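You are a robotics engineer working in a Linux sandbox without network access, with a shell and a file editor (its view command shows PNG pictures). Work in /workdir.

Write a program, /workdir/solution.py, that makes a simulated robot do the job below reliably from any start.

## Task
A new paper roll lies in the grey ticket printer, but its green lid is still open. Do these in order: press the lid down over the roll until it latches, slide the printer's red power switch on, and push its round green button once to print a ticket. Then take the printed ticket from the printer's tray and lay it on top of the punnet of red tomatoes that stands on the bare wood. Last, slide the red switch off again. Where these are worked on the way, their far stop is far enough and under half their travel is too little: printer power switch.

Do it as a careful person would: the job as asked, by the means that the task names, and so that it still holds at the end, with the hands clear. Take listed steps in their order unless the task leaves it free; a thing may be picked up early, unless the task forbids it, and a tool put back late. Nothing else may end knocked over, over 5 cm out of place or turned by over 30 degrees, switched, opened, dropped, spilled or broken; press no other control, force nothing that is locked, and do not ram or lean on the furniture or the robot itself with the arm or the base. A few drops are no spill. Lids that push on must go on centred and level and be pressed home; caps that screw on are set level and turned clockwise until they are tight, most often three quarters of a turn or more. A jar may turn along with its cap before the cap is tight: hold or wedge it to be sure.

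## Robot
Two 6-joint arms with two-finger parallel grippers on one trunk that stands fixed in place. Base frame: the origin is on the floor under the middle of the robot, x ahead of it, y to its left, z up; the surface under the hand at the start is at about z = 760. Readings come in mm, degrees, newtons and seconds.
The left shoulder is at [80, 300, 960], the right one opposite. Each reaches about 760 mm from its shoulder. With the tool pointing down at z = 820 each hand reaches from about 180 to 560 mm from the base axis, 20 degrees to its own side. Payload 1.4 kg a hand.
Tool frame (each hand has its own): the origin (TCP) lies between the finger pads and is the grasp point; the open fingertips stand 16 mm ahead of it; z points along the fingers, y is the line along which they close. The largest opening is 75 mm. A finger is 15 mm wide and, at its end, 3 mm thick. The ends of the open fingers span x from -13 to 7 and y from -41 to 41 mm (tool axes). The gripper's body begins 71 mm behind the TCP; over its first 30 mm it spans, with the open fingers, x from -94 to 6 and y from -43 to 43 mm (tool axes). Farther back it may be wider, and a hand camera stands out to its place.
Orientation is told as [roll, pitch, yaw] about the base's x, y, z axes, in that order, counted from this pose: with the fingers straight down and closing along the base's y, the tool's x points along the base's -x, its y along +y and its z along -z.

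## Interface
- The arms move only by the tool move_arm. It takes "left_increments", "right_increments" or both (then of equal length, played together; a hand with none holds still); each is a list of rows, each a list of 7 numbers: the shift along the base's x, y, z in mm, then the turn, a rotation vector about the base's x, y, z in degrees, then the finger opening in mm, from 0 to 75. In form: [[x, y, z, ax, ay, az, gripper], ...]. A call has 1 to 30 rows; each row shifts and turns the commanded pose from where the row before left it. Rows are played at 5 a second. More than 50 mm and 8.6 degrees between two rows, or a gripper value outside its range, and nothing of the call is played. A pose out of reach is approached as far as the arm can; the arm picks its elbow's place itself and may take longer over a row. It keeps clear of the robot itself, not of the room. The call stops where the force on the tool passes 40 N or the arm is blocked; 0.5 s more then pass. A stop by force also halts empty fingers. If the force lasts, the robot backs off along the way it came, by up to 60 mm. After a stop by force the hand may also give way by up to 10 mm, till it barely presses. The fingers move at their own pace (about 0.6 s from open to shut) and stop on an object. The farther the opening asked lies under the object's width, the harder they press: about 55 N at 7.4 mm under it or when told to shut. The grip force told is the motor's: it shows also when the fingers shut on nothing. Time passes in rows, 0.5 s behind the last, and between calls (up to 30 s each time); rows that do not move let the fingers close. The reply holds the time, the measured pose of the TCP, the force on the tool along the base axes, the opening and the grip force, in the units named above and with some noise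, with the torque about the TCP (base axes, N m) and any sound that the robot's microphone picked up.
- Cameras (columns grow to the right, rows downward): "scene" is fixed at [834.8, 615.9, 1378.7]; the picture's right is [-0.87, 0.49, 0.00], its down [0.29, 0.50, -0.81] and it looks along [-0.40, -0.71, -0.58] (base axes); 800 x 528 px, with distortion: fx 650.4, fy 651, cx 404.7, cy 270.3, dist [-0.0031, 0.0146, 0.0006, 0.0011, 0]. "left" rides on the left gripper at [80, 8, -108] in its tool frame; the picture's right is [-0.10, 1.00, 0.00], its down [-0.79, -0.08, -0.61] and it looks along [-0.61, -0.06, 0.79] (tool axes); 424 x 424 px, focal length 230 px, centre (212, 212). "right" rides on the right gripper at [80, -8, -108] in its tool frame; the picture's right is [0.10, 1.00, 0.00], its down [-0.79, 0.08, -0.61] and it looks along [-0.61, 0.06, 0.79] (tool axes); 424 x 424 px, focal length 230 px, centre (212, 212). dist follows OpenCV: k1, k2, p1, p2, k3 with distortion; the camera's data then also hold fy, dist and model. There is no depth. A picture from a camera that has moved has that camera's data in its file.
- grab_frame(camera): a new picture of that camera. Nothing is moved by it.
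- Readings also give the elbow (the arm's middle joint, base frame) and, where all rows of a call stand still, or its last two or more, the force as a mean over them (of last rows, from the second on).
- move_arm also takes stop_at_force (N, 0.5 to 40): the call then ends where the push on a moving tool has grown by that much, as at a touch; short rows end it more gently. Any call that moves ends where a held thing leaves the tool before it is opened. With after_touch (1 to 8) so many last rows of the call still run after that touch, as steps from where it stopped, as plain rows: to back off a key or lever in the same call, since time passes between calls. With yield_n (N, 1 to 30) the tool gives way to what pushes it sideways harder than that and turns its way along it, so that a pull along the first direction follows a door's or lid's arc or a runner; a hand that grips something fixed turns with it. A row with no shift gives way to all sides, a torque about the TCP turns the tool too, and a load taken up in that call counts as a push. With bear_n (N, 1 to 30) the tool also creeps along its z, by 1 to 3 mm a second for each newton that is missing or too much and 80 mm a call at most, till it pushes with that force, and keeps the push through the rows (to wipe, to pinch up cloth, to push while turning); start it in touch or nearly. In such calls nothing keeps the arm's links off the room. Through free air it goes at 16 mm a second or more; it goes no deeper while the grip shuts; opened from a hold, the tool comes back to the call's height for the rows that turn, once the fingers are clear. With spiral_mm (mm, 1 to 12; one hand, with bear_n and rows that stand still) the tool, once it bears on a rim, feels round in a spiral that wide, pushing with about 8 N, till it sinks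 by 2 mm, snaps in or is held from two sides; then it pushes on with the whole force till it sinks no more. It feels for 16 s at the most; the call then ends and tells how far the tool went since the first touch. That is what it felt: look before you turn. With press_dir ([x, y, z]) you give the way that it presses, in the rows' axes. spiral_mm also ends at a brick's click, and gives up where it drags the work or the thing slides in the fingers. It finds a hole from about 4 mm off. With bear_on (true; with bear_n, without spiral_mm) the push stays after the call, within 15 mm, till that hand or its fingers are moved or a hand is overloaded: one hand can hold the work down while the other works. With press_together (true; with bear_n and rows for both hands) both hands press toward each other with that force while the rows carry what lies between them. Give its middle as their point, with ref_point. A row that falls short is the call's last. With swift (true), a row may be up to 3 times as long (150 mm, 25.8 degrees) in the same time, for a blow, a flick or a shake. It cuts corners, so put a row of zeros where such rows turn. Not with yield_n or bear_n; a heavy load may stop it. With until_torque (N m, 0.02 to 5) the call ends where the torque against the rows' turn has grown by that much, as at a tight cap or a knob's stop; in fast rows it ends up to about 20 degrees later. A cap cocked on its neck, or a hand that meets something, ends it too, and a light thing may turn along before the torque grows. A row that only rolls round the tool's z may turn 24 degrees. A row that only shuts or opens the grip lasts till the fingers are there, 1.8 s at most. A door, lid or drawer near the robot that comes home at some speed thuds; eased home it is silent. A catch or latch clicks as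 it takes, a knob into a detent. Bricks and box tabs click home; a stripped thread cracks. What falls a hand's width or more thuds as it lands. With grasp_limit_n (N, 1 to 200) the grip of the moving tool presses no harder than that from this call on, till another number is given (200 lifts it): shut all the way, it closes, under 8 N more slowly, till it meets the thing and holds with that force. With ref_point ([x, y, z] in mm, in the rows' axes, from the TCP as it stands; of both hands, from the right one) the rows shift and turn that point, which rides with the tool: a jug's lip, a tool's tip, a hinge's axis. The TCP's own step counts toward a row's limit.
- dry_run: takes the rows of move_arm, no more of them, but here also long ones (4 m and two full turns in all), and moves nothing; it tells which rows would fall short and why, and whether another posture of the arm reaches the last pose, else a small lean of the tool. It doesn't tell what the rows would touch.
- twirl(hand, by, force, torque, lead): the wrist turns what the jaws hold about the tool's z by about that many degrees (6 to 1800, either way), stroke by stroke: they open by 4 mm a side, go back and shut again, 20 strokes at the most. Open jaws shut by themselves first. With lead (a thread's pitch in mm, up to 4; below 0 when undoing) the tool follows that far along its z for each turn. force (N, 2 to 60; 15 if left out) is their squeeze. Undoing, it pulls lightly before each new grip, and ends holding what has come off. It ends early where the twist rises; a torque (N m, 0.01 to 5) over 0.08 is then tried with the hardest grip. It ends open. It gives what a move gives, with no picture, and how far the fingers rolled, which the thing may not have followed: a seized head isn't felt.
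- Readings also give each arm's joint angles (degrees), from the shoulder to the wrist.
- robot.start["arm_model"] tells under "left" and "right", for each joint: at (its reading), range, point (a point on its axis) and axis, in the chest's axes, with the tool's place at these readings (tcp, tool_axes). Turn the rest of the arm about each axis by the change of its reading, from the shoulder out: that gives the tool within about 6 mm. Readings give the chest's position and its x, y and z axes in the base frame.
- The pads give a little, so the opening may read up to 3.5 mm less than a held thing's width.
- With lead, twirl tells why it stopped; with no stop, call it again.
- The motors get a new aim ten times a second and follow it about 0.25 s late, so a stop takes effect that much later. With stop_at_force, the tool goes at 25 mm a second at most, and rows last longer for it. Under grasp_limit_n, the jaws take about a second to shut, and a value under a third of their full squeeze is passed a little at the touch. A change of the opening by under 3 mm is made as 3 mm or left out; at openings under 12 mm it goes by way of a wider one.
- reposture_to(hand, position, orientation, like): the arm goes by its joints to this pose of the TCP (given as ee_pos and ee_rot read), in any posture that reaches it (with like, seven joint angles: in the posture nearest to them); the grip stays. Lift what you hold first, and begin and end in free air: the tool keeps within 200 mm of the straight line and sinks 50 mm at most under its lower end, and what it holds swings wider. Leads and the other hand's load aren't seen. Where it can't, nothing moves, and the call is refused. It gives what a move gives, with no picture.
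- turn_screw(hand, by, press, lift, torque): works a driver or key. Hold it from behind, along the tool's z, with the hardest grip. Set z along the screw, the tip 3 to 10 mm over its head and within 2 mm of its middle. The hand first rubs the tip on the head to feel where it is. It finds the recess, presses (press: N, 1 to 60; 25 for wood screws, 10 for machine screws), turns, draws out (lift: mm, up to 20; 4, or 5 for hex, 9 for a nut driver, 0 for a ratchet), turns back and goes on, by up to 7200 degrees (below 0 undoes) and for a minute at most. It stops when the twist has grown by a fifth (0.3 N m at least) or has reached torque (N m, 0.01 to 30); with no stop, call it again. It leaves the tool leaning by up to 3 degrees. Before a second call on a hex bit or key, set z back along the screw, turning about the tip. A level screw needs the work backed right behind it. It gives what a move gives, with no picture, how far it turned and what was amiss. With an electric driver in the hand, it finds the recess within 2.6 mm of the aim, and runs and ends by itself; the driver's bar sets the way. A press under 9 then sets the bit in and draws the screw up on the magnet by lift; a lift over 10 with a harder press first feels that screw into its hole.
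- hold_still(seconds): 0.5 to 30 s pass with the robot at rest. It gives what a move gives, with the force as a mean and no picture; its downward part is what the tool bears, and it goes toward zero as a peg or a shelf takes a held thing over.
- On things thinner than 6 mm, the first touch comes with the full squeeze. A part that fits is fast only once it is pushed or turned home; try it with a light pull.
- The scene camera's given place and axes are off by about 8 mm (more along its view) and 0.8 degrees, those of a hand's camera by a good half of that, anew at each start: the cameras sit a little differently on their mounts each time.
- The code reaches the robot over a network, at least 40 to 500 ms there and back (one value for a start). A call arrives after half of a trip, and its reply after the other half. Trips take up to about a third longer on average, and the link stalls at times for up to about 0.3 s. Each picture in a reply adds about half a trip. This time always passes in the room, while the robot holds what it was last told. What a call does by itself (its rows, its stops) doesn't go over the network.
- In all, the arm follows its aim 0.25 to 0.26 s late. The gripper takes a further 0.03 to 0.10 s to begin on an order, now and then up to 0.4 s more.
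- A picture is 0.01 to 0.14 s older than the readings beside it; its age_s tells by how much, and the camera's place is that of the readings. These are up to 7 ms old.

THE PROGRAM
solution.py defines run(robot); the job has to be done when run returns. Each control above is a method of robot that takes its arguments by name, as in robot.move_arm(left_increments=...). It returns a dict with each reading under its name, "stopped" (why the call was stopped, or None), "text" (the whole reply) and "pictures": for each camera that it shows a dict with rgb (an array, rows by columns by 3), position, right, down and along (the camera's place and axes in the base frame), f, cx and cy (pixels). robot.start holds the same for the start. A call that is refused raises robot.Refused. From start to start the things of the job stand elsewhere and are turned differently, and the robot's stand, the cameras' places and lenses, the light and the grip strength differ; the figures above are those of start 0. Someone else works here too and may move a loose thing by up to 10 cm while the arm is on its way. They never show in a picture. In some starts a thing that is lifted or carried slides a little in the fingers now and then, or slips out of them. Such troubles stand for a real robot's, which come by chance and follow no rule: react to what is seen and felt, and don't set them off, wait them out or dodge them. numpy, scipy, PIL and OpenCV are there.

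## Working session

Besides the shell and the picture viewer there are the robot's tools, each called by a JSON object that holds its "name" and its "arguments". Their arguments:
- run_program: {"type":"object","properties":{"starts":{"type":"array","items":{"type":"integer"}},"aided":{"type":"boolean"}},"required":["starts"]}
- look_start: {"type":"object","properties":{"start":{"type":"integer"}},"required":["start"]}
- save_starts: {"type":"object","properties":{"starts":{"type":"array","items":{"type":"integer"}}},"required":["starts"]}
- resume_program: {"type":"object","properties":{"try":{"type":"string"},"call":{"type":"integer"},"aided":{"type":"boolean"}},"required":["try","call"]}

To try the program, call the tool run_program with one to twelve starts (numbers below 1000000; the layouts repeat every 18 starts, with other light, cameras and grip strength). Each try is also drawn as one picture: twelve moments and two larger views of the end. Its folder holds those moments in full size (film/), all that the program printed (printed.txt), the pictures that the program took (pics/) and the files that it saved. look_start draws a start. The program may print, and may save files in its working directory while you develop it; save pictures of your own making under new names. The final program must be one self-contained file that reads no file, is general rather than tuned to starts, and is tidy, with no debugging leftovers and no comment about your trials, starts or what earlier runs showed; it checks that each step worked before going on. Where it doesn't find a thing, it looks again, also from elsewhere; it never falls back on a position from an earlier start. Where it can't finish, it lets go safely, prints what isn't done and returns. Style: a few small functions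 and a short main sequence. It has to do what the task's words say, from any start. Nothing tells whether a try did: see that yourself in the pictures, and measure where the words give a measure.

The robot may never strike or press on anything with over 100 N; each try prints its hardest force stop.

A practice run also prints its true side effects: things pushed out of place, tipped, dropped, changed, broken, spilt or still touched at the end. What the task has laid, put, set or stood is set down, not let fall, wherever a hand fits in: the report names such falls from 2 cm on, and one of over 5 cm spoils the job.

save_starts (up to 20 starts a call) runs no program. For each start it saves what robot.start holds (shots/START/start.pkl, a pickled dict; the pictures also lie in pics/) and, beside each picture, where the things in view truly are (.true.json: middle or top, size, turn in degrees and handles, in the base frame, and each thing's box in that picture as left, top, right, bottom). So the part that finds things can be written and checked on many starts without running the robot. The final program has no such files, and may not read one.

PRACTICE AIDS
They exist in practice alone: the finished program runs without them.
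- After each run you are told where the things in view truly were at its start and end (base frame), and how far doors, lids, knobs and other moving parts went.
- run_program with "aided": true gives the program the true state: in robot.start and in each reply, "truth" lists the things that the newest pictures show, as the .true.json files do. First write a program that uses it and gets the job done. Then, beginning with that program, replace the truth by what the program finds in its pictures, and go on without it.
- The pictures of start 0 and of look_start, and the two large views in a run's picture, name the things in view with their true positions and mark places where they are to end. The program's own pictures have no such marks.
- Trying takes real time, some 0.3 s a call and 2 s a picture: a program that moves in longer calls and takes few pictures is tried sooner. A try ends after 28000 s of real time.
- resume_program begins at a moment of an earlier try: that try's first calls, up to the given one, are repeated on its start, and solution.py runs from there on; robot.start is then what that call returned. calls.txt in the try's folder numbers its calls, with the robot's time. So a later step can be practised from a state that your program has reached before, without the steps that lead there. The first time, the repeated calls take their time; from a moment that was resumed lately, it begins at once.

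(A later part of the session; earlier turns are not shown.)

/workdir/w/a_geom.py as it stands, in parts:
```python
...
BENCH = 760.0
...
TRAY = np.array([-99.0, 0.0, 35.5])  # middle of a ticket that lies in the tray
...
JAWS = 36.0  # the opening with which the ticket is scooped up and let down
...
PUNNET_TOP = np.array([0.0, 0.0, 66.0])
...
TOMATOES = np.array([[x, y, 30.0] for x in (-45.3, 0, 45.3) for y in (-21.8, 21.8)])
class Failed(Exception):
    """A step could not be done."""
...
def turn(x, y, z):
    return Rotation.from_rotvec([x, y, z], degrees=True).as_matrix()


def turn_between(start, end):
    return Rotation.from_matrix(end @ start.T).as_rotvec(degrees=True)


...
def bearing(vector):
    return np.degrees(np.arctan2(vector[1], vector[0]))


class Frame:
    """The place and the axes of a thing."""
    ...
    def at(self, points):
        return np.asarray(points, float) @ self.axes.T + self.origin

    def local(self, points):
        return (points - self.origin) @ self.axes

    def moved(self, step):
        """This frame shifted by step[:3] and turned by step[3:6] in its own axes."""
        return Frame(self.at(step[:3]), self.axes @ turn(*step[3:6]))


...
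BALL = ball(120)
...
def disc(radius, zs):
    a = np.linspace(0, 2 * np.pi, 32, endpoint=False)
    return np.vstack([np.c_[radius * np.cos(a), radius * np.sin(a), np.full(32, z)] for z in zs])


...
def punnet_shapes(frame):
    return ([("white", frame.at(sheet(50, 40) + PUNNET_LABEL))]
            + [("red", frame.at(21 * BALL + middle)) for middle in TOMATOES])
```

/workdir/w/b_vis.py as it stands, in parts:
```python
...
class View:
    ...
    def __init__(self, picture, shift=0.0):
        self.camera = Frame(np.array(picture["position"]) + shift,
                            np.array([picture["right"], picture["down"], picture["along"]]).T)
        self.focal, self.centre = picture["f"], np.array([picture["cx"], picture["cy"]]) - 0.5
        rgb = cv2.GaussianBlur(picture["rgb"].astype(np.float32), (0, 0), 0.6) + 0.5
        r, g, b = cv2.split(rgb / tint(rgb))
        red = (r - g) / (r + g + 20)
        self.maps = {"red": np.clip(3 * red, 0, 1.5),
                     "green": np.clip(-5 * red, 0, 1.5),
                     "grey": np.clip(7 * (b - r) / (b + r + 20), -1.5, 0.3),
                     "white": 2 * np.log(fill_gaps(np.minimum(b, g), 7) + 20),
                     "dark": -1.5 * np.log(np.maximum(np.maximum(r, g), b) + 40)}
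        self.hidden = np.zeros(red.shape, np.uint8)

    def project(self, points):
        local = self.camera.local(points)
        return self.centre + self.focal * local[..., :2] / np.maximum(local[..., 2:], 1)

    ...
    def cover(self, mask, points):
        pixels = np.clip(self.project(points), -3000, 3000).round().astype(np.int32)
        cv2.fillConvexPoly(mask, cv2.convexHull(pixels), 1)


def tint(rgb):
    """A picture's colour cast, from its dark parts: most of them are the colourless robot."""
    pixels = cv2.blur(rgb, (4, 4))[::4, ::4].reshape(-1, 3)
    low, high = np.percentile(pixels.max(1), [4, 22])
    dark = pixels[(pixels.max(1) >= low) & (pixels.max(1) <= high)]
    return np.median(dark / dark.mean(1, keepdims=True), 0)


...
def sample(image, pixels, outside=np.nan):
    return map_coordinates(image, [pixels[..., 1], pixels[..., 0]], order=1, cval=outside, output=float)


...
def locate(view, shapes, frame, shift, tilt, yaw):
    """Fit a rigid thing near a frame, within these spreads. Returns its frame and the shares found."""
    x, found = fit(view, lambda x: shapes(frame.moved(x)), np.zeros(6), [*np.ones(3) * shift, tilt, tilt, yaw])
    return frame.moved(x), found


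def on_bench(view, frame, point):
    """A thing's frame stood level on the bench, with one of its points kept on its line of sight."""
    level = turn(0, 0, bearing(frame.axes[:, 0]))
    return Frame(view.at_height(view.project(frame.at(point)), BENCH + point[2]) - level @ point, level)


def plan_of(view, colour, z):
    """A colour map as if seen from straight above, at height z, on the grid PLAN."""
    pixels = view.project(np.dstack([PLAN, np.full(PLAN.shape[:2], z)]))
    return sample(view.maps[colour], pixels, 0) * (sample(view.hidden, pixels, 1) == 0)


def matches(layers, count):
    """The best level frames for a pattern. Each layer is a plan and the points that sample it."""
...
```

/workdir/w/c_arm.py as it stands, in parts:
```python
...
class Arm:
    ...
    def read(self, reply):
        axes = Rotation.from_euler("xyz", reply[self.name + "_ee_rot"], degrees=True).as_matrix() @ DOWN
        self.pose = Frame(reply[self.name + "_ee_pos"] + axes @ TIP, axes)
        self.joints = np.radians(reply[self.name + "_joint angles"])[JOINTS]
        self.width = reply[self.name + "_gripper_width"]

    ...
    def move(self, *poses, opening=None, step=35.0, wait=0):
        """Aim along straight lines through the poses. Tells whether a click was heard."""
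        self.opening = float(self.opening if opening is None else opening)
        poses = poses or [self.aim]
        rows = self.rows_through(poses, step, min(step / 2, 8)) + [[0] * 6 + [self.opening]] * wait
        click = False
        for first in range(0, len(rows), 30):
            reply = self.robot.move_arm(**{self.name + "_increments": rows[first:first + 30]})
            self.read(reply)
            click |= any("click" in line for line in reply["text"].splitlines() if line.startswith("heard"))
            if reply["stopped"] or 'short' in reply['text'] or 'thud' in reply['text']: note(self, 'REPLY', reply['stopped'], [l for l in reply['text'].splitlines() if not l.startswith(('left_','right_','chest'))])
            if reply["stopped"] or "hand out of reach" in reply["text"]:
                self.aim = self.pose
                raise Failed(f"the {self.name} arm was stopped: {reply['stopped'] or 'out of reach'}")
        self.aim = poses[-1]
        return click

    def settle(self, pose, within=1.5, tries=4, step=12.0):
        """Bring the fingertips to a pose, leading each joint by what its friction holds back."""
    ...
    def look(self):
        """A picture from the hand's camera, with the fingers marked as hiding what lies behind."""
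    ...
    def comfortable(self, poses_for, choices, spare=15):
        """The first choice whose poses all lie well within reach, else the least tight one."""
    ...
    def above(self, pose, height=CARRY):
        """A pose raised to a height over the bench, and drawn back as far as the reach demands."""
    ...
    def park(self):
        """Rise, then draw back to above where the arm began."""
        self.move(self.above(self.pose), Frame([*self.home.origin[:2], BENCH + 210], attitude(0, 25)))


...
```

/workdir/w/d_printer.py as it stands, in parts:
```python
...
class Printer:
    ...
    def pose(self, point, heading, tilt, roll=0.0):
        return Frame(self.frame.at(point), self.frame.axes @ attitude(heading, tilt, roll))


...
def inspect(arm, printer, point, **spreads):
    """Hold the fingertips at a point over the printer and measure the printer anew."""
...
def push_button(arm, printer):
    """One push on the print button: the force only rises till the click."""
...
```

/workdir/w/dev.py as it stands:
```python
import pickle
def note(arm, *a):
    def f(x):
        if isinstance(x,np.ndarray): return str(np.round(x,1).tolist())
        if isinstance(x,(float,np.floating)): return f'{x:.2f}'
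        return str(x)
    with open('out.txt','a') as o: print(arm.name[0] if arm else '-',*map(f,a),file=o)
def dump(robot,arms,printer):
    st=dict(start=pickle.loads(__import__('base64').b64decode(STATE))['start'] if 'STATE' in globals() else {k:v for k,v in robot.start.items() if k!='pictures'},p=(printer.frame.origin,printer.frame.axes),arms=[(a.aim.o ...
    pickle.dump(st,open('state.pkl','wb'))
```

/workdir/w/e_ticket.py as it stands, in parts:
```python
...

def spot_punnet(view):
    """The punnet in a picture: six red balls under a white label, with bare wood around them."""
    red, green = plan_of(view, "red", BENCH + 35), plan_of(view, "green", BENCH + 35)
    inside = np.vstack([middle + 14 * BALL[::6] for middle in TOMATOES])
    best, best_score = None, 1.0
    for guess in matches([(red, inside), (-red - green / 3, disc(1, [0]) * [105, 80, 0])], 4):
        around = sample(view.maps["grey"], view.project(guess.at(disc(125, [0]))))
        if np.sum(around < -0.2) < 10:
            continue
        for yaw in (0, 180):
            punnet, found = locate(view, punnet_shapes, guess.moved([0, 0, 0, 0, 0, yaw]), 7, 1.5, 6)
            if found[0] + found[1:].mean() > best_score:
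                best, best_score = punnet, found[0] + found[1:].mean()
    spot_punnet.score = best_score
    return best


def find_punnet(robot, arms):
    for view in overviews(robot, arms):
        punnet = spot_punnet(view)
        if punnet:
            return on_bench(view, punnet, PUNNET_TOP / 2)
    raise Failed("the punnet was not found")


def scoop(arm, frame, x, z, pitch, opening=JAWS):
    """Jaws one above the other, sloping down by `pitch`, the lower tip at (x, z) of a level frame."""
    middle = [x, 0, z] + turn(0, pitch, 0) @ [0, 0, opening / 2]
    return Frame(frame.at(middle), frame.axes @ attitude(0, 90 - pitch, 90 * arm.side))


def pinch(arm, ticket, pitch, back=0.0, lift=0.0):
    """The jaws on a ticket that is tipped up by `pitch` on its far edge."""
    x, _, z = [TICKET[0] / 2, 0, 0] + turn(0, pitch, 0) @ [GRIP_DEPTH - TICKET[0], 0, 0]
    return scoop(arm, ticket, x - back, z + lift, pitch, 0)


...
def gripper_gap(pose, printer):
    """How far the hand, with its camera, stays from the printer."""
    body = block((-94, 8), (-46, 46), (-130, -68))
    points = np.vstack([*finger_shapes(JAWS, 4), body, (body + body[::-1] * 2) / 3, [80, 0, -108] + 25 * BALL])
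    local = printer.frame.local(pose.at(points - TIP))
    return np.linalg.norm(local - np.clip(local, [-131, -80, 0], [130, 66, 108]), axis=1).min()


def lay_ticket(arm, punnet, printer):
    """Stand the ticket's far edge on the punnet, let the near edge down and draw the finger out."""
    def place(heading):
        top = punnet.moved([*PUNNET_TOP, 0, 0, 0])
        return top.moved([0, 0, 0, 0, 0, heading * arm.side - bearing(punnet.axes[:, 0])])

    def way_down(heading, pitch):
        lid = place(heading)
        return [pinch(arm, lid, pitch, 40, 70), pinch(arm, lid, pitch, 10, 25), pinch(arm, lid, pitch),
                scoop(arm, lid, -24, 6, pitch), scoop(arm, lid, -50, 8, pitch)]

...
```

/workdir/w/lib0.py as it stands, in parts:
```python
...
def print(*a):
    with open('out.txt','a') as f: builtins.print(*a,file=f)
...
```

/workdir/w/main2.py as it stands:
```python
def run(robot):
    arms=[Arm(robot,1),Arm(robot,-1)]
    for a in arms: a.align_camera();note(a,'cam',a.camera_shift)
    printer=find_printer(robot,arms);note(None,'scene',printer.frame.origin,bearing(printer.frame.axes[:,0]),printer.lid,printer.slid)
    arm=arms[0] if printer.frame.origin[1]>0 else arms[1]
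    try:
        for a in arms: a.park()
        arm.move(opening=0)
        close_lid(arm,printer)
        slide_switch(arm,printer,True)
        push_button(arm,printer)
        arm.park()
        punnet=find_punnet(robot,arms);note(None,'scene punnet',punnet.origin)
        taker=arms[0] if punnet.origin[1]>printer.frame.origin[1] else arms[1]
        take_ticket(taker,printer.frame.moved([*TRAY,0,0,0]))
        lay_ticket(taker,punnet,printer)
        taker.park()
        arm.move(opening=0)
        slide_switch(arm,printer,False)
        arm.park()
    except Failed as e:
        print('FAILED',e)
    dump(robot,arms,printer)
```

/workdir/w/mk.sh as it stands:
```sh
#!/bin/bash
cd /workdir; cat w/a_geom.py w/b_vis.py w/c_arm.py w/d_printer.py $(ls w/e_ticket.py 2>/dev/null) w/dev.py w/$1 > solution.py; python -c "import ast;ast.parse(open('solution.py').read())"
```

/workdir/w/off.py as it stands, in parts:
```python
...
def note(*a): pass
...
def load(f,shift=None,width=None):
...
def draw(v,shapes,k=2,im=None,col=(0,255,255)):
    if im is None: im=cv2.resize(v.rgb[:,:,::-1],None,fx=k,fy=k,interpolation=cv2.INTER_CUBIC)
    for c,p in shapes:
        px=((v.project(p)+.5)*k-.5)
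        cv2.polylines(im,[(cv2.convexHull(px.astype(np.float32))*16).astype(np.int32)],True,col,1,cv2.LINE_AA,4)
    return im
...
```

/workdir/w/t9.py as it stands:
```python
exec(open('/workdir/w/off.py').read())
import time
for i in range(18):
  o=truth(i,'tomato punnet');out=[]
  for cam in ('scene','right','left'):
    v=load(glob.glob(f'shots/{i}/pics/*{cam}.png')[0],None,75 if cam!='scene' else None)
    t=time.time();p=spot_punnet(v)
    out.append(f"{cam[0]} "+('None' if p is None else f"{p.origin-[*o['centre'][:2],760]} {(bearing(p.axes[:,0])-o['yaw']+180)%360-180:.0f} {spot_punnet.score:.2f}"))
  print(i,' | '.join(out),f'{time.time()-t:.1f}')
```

View /workdir/w/z.png

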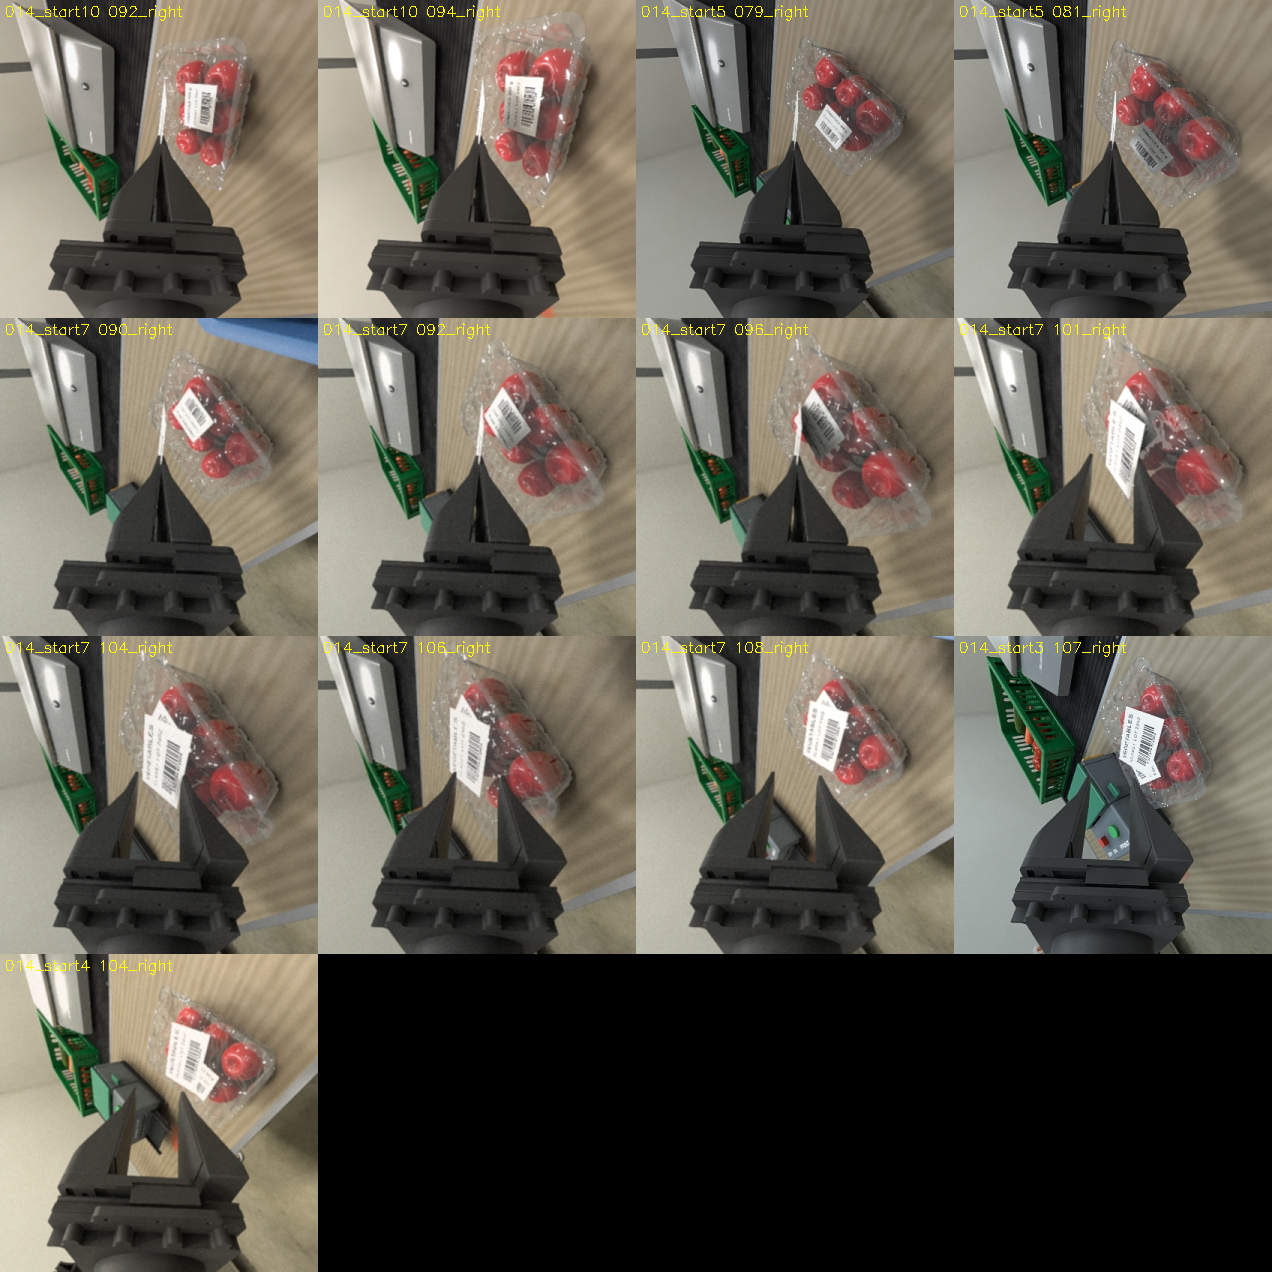

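```bash
cd /workdir; python - <<'E'
s=open('w/b_vis.py').read()
s=s.replace("def on_bench",'''def overlap(view, shapes, colour, level):
    """How well a thing's parts of one colour agree with that colour in and around them, 0 to 1."""
    expected, hidden = np.zeros_like(view.hidden), view.hidden.copy()
    for its_colour, points in shapes:
        view.cover(expected if its_colour == colour else hidden, points)
    near = (cv2.distanceTransform(1 - expected, cv2.DIST_L2, 3) < 0.3 * np.sqrt(expected.sum())) & (hidden == 0)
    seen, expected = view.maps[colour][near] > level, expected[near] > 0
    return np.sum(seen & expected) / (np.sum(seen | expected) + 100)


def on_bench''')
open('w/b_vis.py','w').write(s)
s=open('w/e_ticket.py').read()
a=s.index("def spot_punnet");b=s.index("def find_punnet")
s=s[:a]+'''def refit_punnet(view, guess, shift):
    """The punnet near a guess, how well its tomatoes agree with the picture, and how well its label."""
    punnet, found = locate(view, punnet_shapes, guess, shift, shift / 3, shift)
    return punnet, overlap(view, punnet_shapes(punnet), "red", 0.5), found[0]


def spot_punnet(view):
    """The punnet in a picture: six red balls under a white label, with bare wood around them."""
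    red, green = plan_of(view, "red", BENCH + 35), plan_of(view, "green", BENCH + 35)
    inside = np.vstack([middle + 14 * BALL[::6] for middle in TOMATOES])
    best, best_score = None, 0.85
    for guess in matches([(red, inside), (-red - green / 3, disc(1, [0]) * [105, 80, 0])], 3):
        if np.sum(sample(view.maps["grey"], view.project(guess.at(disc(125, [0])))) < -0.2) < 10:
            continue
        for yaw in (0, 180):
            rough = refit_punnet(view, guess.moved([0, 0, 0, 0, 0, yaw]), 8)[0]
            punnet, tomatoes, label = refit_punnet(view, rough, 4)
            if tomatoes + label / 3 > best_score:
                best, best_score = punnet, tomatoes + label / 3
                spot_punnet.score = (tomatoes, label)
    return best


'''+s[b:]
open('w/e_ticket.py','w').write(s)
E
sed -i 's/{spot_punnet.score:.2f}/{np.array(spot_punnet.score)*100}/' w/t9.py; python w/t9.py
cat > w/t12.py <<'E'
exec(open('/workdir/w/off.py').read())
import re
for d in sorted(glob.glob('runs/014_*'))+['runs/013_start6']:
    st=pickle.load(open(d+'/state.pkl','rb'));cs=st['arms'][1][3]
    fs=sorted(glob.glob(d+'/pics/*right.png'));vs=[load(f,cs,0) for f in fs]
    k=[i for i,v in enumerate(vs) if abs(v.pose.axes[2,2]+np.sin(np.radians(40)))<.06 and abs(v.pose.axes[2,0])<.1][:3]
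    p=None
    for i in k:
        v=vs[i];q=spot_punnet(v);o=f'{fs[i][5:]} '
        o+='None' if q is None else f'{q.at(PUNNET_TOP)} {turn_between(turn(0,0,bearing(q.axes[:,0])),q.axes)} {np.array(spot_punnet.score)*100}'
        if p is not None:
            t,a,b=refit_punnet(v,p,3);o+=f' | {t.at(PUNNET_TOP)-p.at(PUNNET_TOP)} {a:.2f} {b:.2f} moved:{refit_punnet(v,p.moved([45,0,0,0,0,0]),3)[1]:.2f} {refit_punnet(v,p.moved([0,-30,0,0,0,0]),3)[1]:.2f}';p=t
        else: p=q
        print(o)
E
python w/t12.py
```

```text
0 s [ 0.1  6.3 10.7] 1 [ 72.2 100. ] | r [ 6.4 -4.2 -0.5] -5 [75.4 96.3] | l None 0.3
1 s [11.4  6.8 -8.3] -0 [ 54.4 100. ] | r None | l None 0.6
2 s [  2.5   9.5 -12.1] -0 [ 82.1 100. ] | r [ 2.1 -3.5  2.1] -1 [54.8 91.7] | l None 0.3
3 s [ 2.7  6.  -3.3] -1 [ 68.8 100. ] | r None | l None 0.3
4 s [ 1.  -8.2 18.2] -0 [ 77.4 100. ] | r [-0.4  0.1 -0.6] -0 [56.8 97. ] | l None 0.3
5 s [ 1.2 -4.4  2. ] -1 [79.  93.5] | r [ 29.8  13.3 -18.5] 4 [68.4 85.7] | l None 0.3
6 s [ 6.6 -0.8 -1.3] -1 [ 75.9 100. ] | r [ 12.5   2.9 -11.5] 1 [82.  95.5] | l None 0.3
7 s [15.7 -2.6 10. ] 2 [ 75.3 100. ] | r [10.7  7.8 -2.8] -1 [ 52.1 100. ] | l None 0.3
8 s [ 3.8 -6.6  1.8] 0 [ 64.2 100. ] | r None | l None 0.3
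9 s [  0.4  -3.5 -12.7] 0 [69.5 58.1] | r [ 0.6 -2.7 -6.4] -1 [80.2 92.3] | l None 0.3
10 s [ 14.2  -6.2 -12.1] -1 [ 84.6 100. ] | r None | l None 0.3
11 s [-15.3  26.   -6.5] -0 [ 71.1 100. ] | r [ 5.8  6.3 -4.9] -0 [81.4 93.9] | l None 0.2
12 s [ 6.6 -0.7  4.6] -0 [ 82.6 100. ] | r None | l None 0.2
13 s [ -2.4  -5.8 -15.4] -1 [ 80. 100.] | r None | l None 0.2
14 s [-5.1 -2.5 -2.1] -1 [ 78.4 100. ] | r [-0.3 -5.7 -2.8] -4 [81.9 90.2] | l None 0.2
15 s [ 3.   1.7 -9.6] -1 [87.5 97.1] | r None | l None 0.2
16 s [-15.9   7.9  -4.4] -1 [ 60.1 100. ] | r [-7.  -1.7  3.8] 5 [60.2 95.7] | l None 0.2
17 s [  9.1 -10.6   0.2] -1 [ 75.4 100. ] | r [-8.1  2.7 -1.7] -1 [ 59.5 100. ] | l None 0.2
014_start10/pics/092_right.png [ 598.  -317.   846.1] [-0.2 -5.6  0.1] [63. 96.]
014_start11/pics/070_right.png None
014_start11/pics/072_right.png None
014_start11/pics/076_right.png None
014_start3/pics/086_right.png [642.7 -95.3 830.2] [ 1.1 -1.1  0. ] [73.4 97.6]
014_start3/pics/088_right.png [643.  -95.  829.9] [ 0.4 -0.6  0. ] [71.8 95.7] | [ 0.2  0.4 -0.4] 0.72 0.93 moved:0.37 0.73
014_start3/pics/093_right.png None | [-1.8  3.7 -0.2] 0.70 0.25 moved:0.35 0.49
014_start4/pics/083_right.png [ 463.5 -198.3  835.4] [ 1.9 -2.3  0. ] [58.6 97.4]
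014_start4/pics/085_right.png [ 463.9 -192.8  830.8] [ 1.8 -2.6  0. ] [60.8 84. ] | [ 0.1  5.  -4.1] 0.60 0.84 moved:0.26 0.49
014_start4/pics/090_right.png None | [-1.5  0.2 -0.5] 0.58 0.38 moved:0.29 0.20
014_start5/pics/079_right.png [ 535.5 -250.8  830.5] [-0.5 -1.4 -0. ] [ 64.3 100. ]
014_start5/pics/081_right.png None | [-0.1  1.8 -0.2] 0.60 0.60 moved:0.27 0.54
014_start7/pics/090_right.png [ 530.3 -291.8  833.5] [ 0.4 -5.1  0.1] [56.1 97.8]
014_start7/pics/092_right.png None | [-1.   2.8  0.7] 0.50 0.75 moved:0.18 0.15
014_start7/pics/096_right.png None | [-0.8  1.3  0.1] 0.44 0.57 moved:0.13 0.16
013_start6/pics/075_right.png [ 349.5 -342.4  829.5] [ 0.4 -3.2 -0. ] [ 61.5 100. ]
013_start6/pics/077_right.png [ 347.3 -345.2  830.8] [ 0.2 -2.4 -0. ] [56.2 87.7] | [-1.7 -2.8  0.7] 0.57 0.88 moved:0.14 0.19
013_start6/pics/079_right.png None | [-0.3 -0.8  0.3] 0.55 0.72 moved:0.15 0.18
```

```bash
cd /workdir; cat > w/t13.py <<'E'
exec(open('/workdir/w/off.py').read())
ims=[];ms=[]
for d,n,g in (('014_start11','070',(380.9,-357.7,759.3,-91.7)),('014_start7','092',(533,-289,768,-22.7)),('014_start4','083',(465.7,-196.6,769.6,175.3)),('014_start10','094',(603,-317,780,-69.7))):
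    st=pickle.load(open(f'runs/{d}/state.pkl','rb'));v=load(f'runs/{d}/pics/{n}_right.png',st['arms'][1][3],0)
    p,a,b=refit_punnet(v,Frame(g[:3],turn(0,0,g[3])),4);print(a,b,tint(v.rgb.astype(np.float32)+.5))
    ims.append(cv2.resize(draw(v,punnet_shapes(p),2)[:520,330:790],(320,362)))
    ms.append(cv2.resize(cv2.applyColorMap((v.maps['red']/1.5*255).astype(np.uint8),cv2.COLORMAP_JET)[:260,165:395],(320,362)))
    print(np.sum(sample(v.maps["grey"], v.project(p.at(disc(125, [0])))) < -0.2))
cv2.imwrite('w/z.png',np.vstack([np.hstack(ims),np.hstack(ms)]))
E
python w/t13.py
```

```text
0.5013391362571141 0.9090909090909091 [0.9 1.  1. ]
22
0.5003900916715428 0.7407407407407407 [1. 1. 1.]
18
0.581409117821196 0.9743589743589743 [1.1 1.  0.9]
27
0.5666380051590714 0.8032786885245902 [1.1 1.  0.9]
17
```

View /workdir/w/z.png

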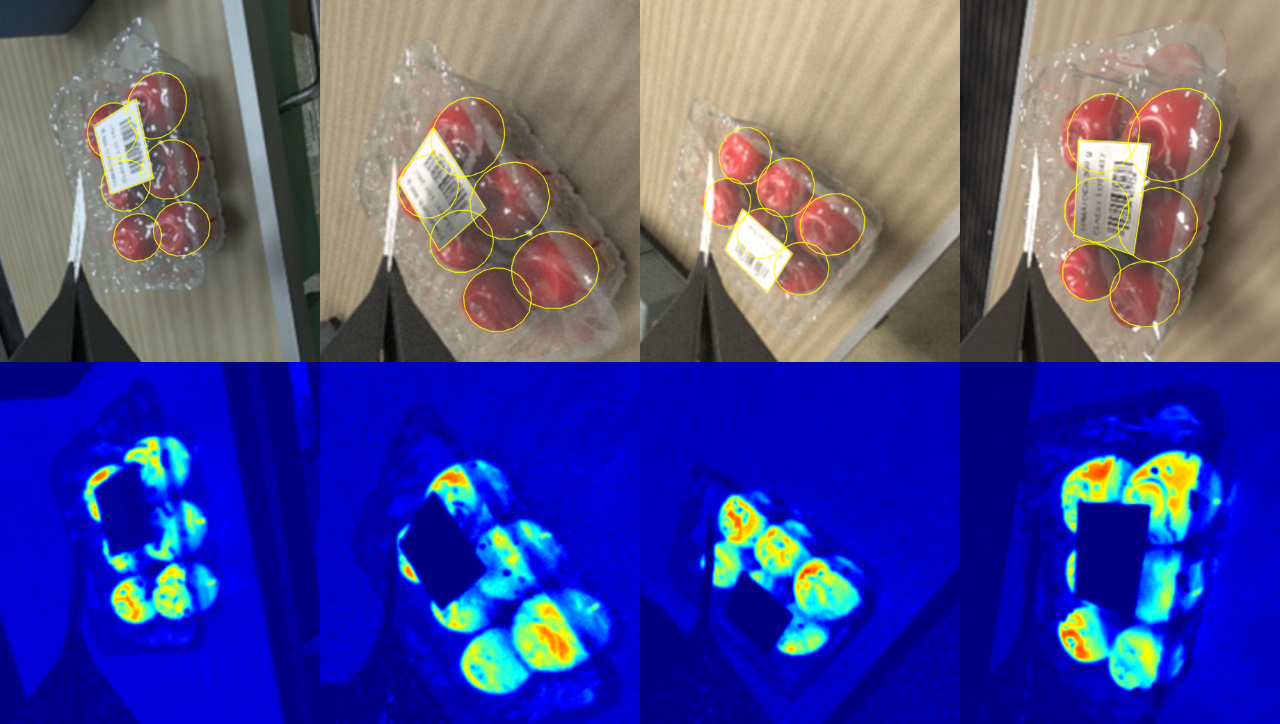

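```bash
cd /workdir; python - <<'E'
s=open('w/b_vis.py').read()
s=s.replace("""                     "green":""","""                     "pink": np.clip(7 * cv2.blur(red - np.maximum(g - b, 0) / (r + g + 20), (3, 3)), 0, 1),
                     "green":""")
open('w/b_vis.py','w').write(s)
s=open('w/a_geom.py').read()
s=s.replace('[("red", frame.at(21','[("pink", frame.at(21')
open('w/a_geom.py','w').write(s)
s=open('w/e_ticket.py').read()
s=s.replace('"red", 0.5)','"pink", 0.35)').replace('plan_of(view, "red"','plan_of(view, "pink"')
open('w/e_ticket.py','w').write(s)
E
python w/t9.py; python w/t12.py; sed -i "s/v.maps\['red'\]\/1.5/v.maps['pink']/" w/t13.py; python w/t13.py
```

```text
0 s [ 4.9 15.5 17.8] 0 [ 88.1 100. ] | r [ 1.9 -6.2  5.2] -5 [78.3 96.4] | l None 0.2
1 s [11.6 10.7 -4.1] 1 [ 66.6 100. ] | r [-23.    7.7   7.4] -174 [86.4  9.1] | l None 0.2
2 s [7.  5.5 8. ] -0 [ 87.2 100. ] | r [-2.  -5.5  0.7] -1 [ 83.2 100. ] | l None 0.2
3 s [ 5.4 11.1  8.3] -1 [ 78.7 100. ] | r None | l None 0.9
4 s [ 2.2 -5.9 20.7] 0 [ 79.8 100. ] | r [-4.6 -4.8  4.1] 1 [77.7 97.1] | l None 0.2
5 s [  6.9 -12.8  14.5] -1 [86.8 93.5] | r [-0.6  6.5  7.7] 5 [85.7 92.9] | l None 0.8
6 s [14.5 -6.4 10.2] -1 [ 86.5 100. ] | r [12.2  3.4 -9. ] 2 [79.9 92.6] | l None 0.2
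7 s [19.4  2.6 15.2] 2 [ 80.5 100. ] | r [11.2  8.2 -4.1] -1 [78.1 78.9] | l None 1.0
8 s [7.4 3.1 9.9] -0 [ 82.7 100. ] | r None | l None 0.2
9 s [  2.5 -12.    2.9] 0 [72.5 58.1] | r [-1.  -1.5 -4.6] -1 [86.2 92.3] | l None 0.2
10 s [ 18.2 -18.2  10.1] -1 [ 86.2 100. ] | r [-6.9  6.2 13.5] -1 [89.  0.] | l None 0.2
11 s [-11.1  19.6   3.1] -0 [ 85. 100.] | r [ 4.6  8.1 -3.1] -0 [76.8 95.5] | l None 0.2
12 s [ 12.8 -11.   18.1] -1 [ 87.8 100. ] | r [-7.9  2.7  9.4] 2 [89.4 50. ] | l None 0.2
13 s [10.2 -6.3  3.6] -1 [ 87. 100.] | r [ 6.5 -1.9  0.9] -4 [88.4 20. ] | l None 0.2
14 s [ -2.1 -11.2  16.8] -1 [82.5 97.1] | r [-1.  -5.  -0.3] -4 [80.7 90.6] | l None 0.2
15 s [10.2 -0.6  7.4] -1 [88.  97.1] | r [-12.4   2.   15.7] -1 [84.4 89.5] | l None 0.2
16 s [-15.5  11.8   2.7] -2 [ 82.1 100. ] | r [-8.3 -2.7  7.1] 5 [86.8 90.9] | l None 0.2
17 s [ 16.5 -22.8  16.2] -1 [ 83.3 100. ] | r [-10.    1.9   1.8] -1 [ 86.2 100. ] | l None 0.2
014_start10/pics/092_right.png [ 596.8 -318.2  848.2] [-0.7 -4.8  0.1] [85.7 96.1]
014_start11/pics/070_right.png [ 374.6 -355.5  829. ] [-1.6 -0.2  0. ] [80.6 95.6]
014_start11/pics/072_right.png [ 376.9 -356.5  827.4] [-1.2  0.6 -0. ] [82.9 87.5] | [ 2.2 -0.9 -1.5] 0.83 0.88 moved:0.37 0.21
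014_start11/pics/076_right.png [ 377.8 -356.7  826.4] [-1.2  1.1 -0. ] [80.8 52.5] | [ 0.9 -0.1 -0.9] 0.81 0.52 moved:0.36 0.31
014_start3/pics/086_right.png [642.4 -95.8 831.5] [ 0.9 -1.1  0. ] [87.2 97.6]
014_start3/pics/088_right.png [642.6 -95.7 830.9] [ 0.1 -0.6  0. ] [ 88.2 100. ] | [ 0.1  0.1 -0.5] 0.88 0.96 moved:0.46 0.87
014_start3/pics/093_right.png [641.2 -95.3 832.2] [ 4.9 -0.1 -0.1] [87.3 31. ] | [-1.6  2.7  0.4] 0.87 0.29 moved:0.46 0.39
014_start4/pics/083_right.png [ 462.4 -199.4  837.4] [ 2.3 -2.5  0. ] [84.4 97.4]
014_start4/pics/085_right.png [ 462.6 -194.6  833.3] [ 1.7 -2.5  0. ] [85.2 82.4] | [ 0.2  4.7 -3.9] 0.86 0.80 moved:0.38 0.42
014_start4/pics/090_right.png [ 461.2 -195.1  833.4] [ 3.4 -2.2  0.1] [81.9 43.6] | [-1.3 -0.  -0.4] 0.82 0.46 moved:0.42 0.39
014_start5/pics/079_right.png [ 534.6 -251.9  832.6] [ 0.2 -2.4  0. ] [ 87.5 100. ]
014_start5/pics/081_right.png [ 534.7 -250.5  832.4] [ 0.2 -1.6  0. ] [86.4 54.2] | [-0.   1.4 -0.2] 0.86 0.54 moved:0.40 0.86
014_start7/pics/090_right.png [ 528.8 -293.2  835.6] [-1.1 -4.6  0. ] [81.  93.6]
014_start7/pics/092_right.png [ 528.9 -289.6  834.5] [-0.9 -3.5  0. ] [82.4 72.7] | [-0.4  3.2 -0.4] 0.83 0.71 moved:0.40 0.25
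014_start7/pics/096_right.png [ 528.6 -288.   834. ] [-1.4 -2.1 -0. ] [80.1 60. ] | [-0.2  1.9 -1. ] 0.80 0.61 moved:0.38 0.26
013_start6/pics/075_right.png [ 347.1 -342.5  832.9] [ 0.7 -2.3 -0. ] [ 85.9 100. ]
013_start6/pics/077_right.png [ 345.9 -345.4  832.5] [-0.3 -2.  -0. ] [84.3 87.7] | [-1.1 -2.9 -0.3] 0.84 0.88 moved:0.23 0.30
013_start6/pics/079_right.png [ 347.1 -346.1  831. ] [-0.6 -1.2 -0. ] [82.4 72.1] | [ 1.1 -0.7 -1.3] 0.83 0.72 moved:0.21 0.31
0.8056628056628057 0.9333333333333333 [0.9 1.  1. ]
22
0.8133194408266041 0.7454545454545455 [1. 1. 1.]
18
0.8439241917502787 0.9743589743589743 [1.1 1.  0.9]
27
0.8206388206388207 0.8032786885245902 [1.1 1.  0.9]
17
```

View /workdir/w/z.png

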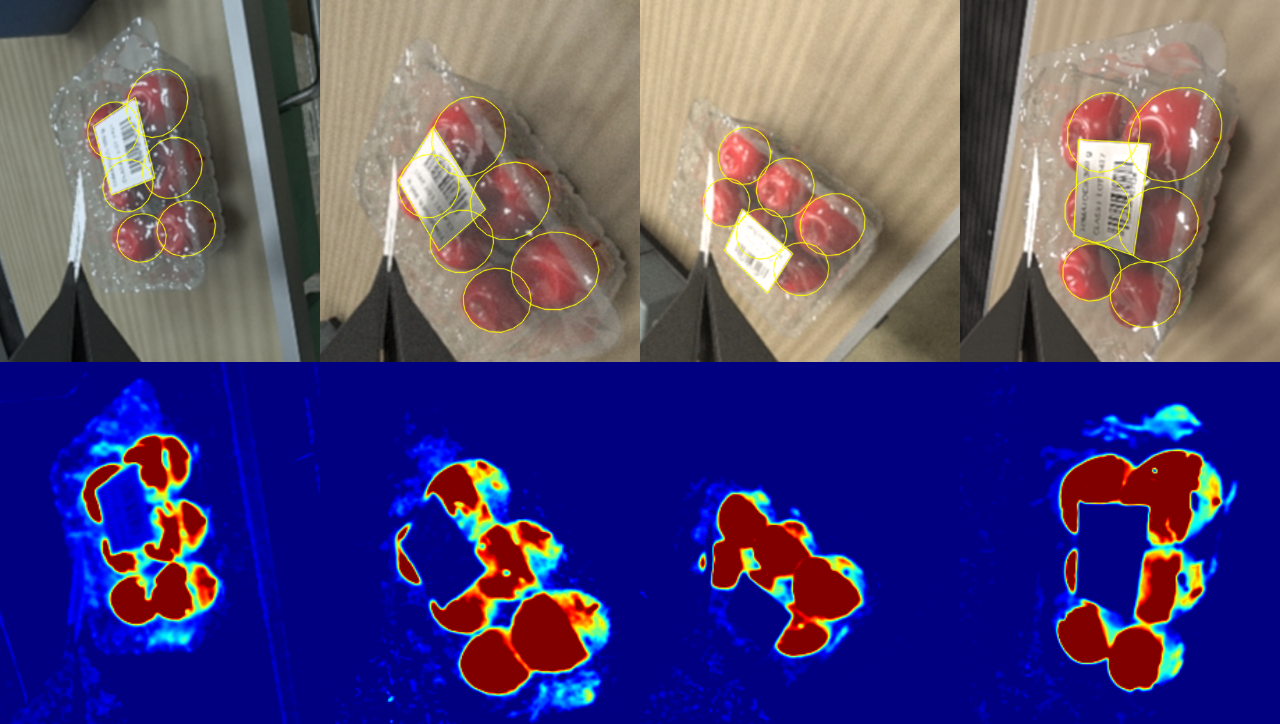

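```bash
cd /workdir; sed -i 's/frame.at(21 \* BALL/frame.at(21.7 * BALL/' w/a_geom.py; python - <<'E'
s=open('w/e_ticket.py').read()
a=s.index("def lay_ticket")
s=s[:a]+'''def way_down(arm, place, pitch):
    """The poses that bring a held ticket down till its far edge stands on a place."""
    return [pinch(arm, place, pitch, back, lift) for back, lift in ((40, 70), (10, 25), (0, 0))]


def on_punnet(punnet, heading):
    return punnet.moved([*PUNNET_TOP, 0, 0, heading - bearing(punnet.axes[:, 0])])


def choose_laying(arm, punnet, printer):
    """A heading and a pitch for laying the ticket that the arm reaches, clear of the printer."""
    def poses(choice):
        place = on_punnet(punnet, choice[0])
        down = way_down(arm, place, choice[1])
        return [arm.above(down[0]), *down, scoop(arm, place, -50, 14, choice[1])]

    choices = [(heading * arm.side, pitch) for pitch in (40, 48, 32)
               for heading in (-10, 5, -25, 20, 35, -40, 50, 65, 80)]
    return arm.comfortable(poses, [c for c in choices if min(gripper_gap(p, printer) for p in poses(c)) > 18])


def descend_on_punnet(arm, punnet, heading, pitch):
    """Go down step by step, measuring the punnet at each. Tells its frame and whether it stayed put."""
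    hover = way_down(arm, on_punnet(punnet, heading), pitch)[0]
    arm.move(arm.above(arm.aim), arm.above(hover), hover, step=25)
    seen = spot_punnet(arm.look())
    note(arm, 'punnet', heading, pitch, seen and seen.origin, spot_punnet.score)
    if not seen or np.linalg.norm(seen.origin - punnet.origin) > 45:
        return seen, False
    for stage in (1, 2):
        arm.settle(way_down(arm, on_punnet(seen, heading), pitch)[stage], within=2.5, tries=stage + 1)
        seen, agreement, _ = refit_punnet(arm.look(), seen, 3)
        note(arm, 'punnet', seen.origin, agreement)
        if agreement < 0.6:
            return seen, False
    return seen, True


def let_down(arm, place, pitch):
    """Open the jaws so that the ticket's near edge sinks with the lower finger, and draw that out."""
    for opening in (12, 20, 28, JAWS):
        arm.move(opening=opening)
    arm.settle(scoop(arm, place, -24, 8, pitch), within=2.5, tries=2, step=6)
    arm.move(Frame(arm.aim.origin + place.axes @ [-26, 0, 7], arm.aim.axes), step=6)
    arm.move(way_down(arm, place, pitch)[0], step=20)


def lay_ticket(robot, arms, arm, punnet, printer):
    for _ in range(5):
        heading, pitch = choose_laying(arm, punnet, printer)
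        punnet, arrived = descend_on_punnet(arm, punnet, heading, pitch)
        if arrived:
            break
        if not punnet:
            arm.park()
            punnet = find_punnet(robot, arms)
    else:
        raise Failed("the punnet did not stay in place")
    place = on_punnet(punnet, heading)
    let_down(arm, place, pitch)
    view = arm.look()
    seen, found = locate(view, ticket_shapes, place, [10, 10, 4], 2, 10)
    note(arm, 'laid', punnet.local(seen.origin), turn_between(place.axes, seen.axes), found)


'''
open('w/e_ticket.py','w').write(s)
s=open('w/main2.py').read()
s=s.replace("lay_ticket(taker,punnet,printer)","lay_ticket(robot,arms,taker,punnet,printer)")
s=s.replace("        push_button(arm,printer)\n","        push_button(arm,printer)\n        v=inspect(arm,printer,[-115,0,140]);note(arm,'tray',locate(v,ticket_shapes,printer.frame.moved([*TRAY,0,0,0]),4,1.5,3)[1])\n")
s=s.replace("        print('FAILED',e)\n","        print('FAILED',e)\n        robot.grab_frame(camera='scene')\n        for a in arms: a.look()\n")
open('w/main2.py','w').write(s)
s=open('w/c_arm.py').read()
s=s.replace("or 'thud' in reply['text']","or 'heard' in reply['text']")
open('w/c_arm.py','w').write(s)
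E
w/mk.sh main2.py
```

```text
(no output)
```

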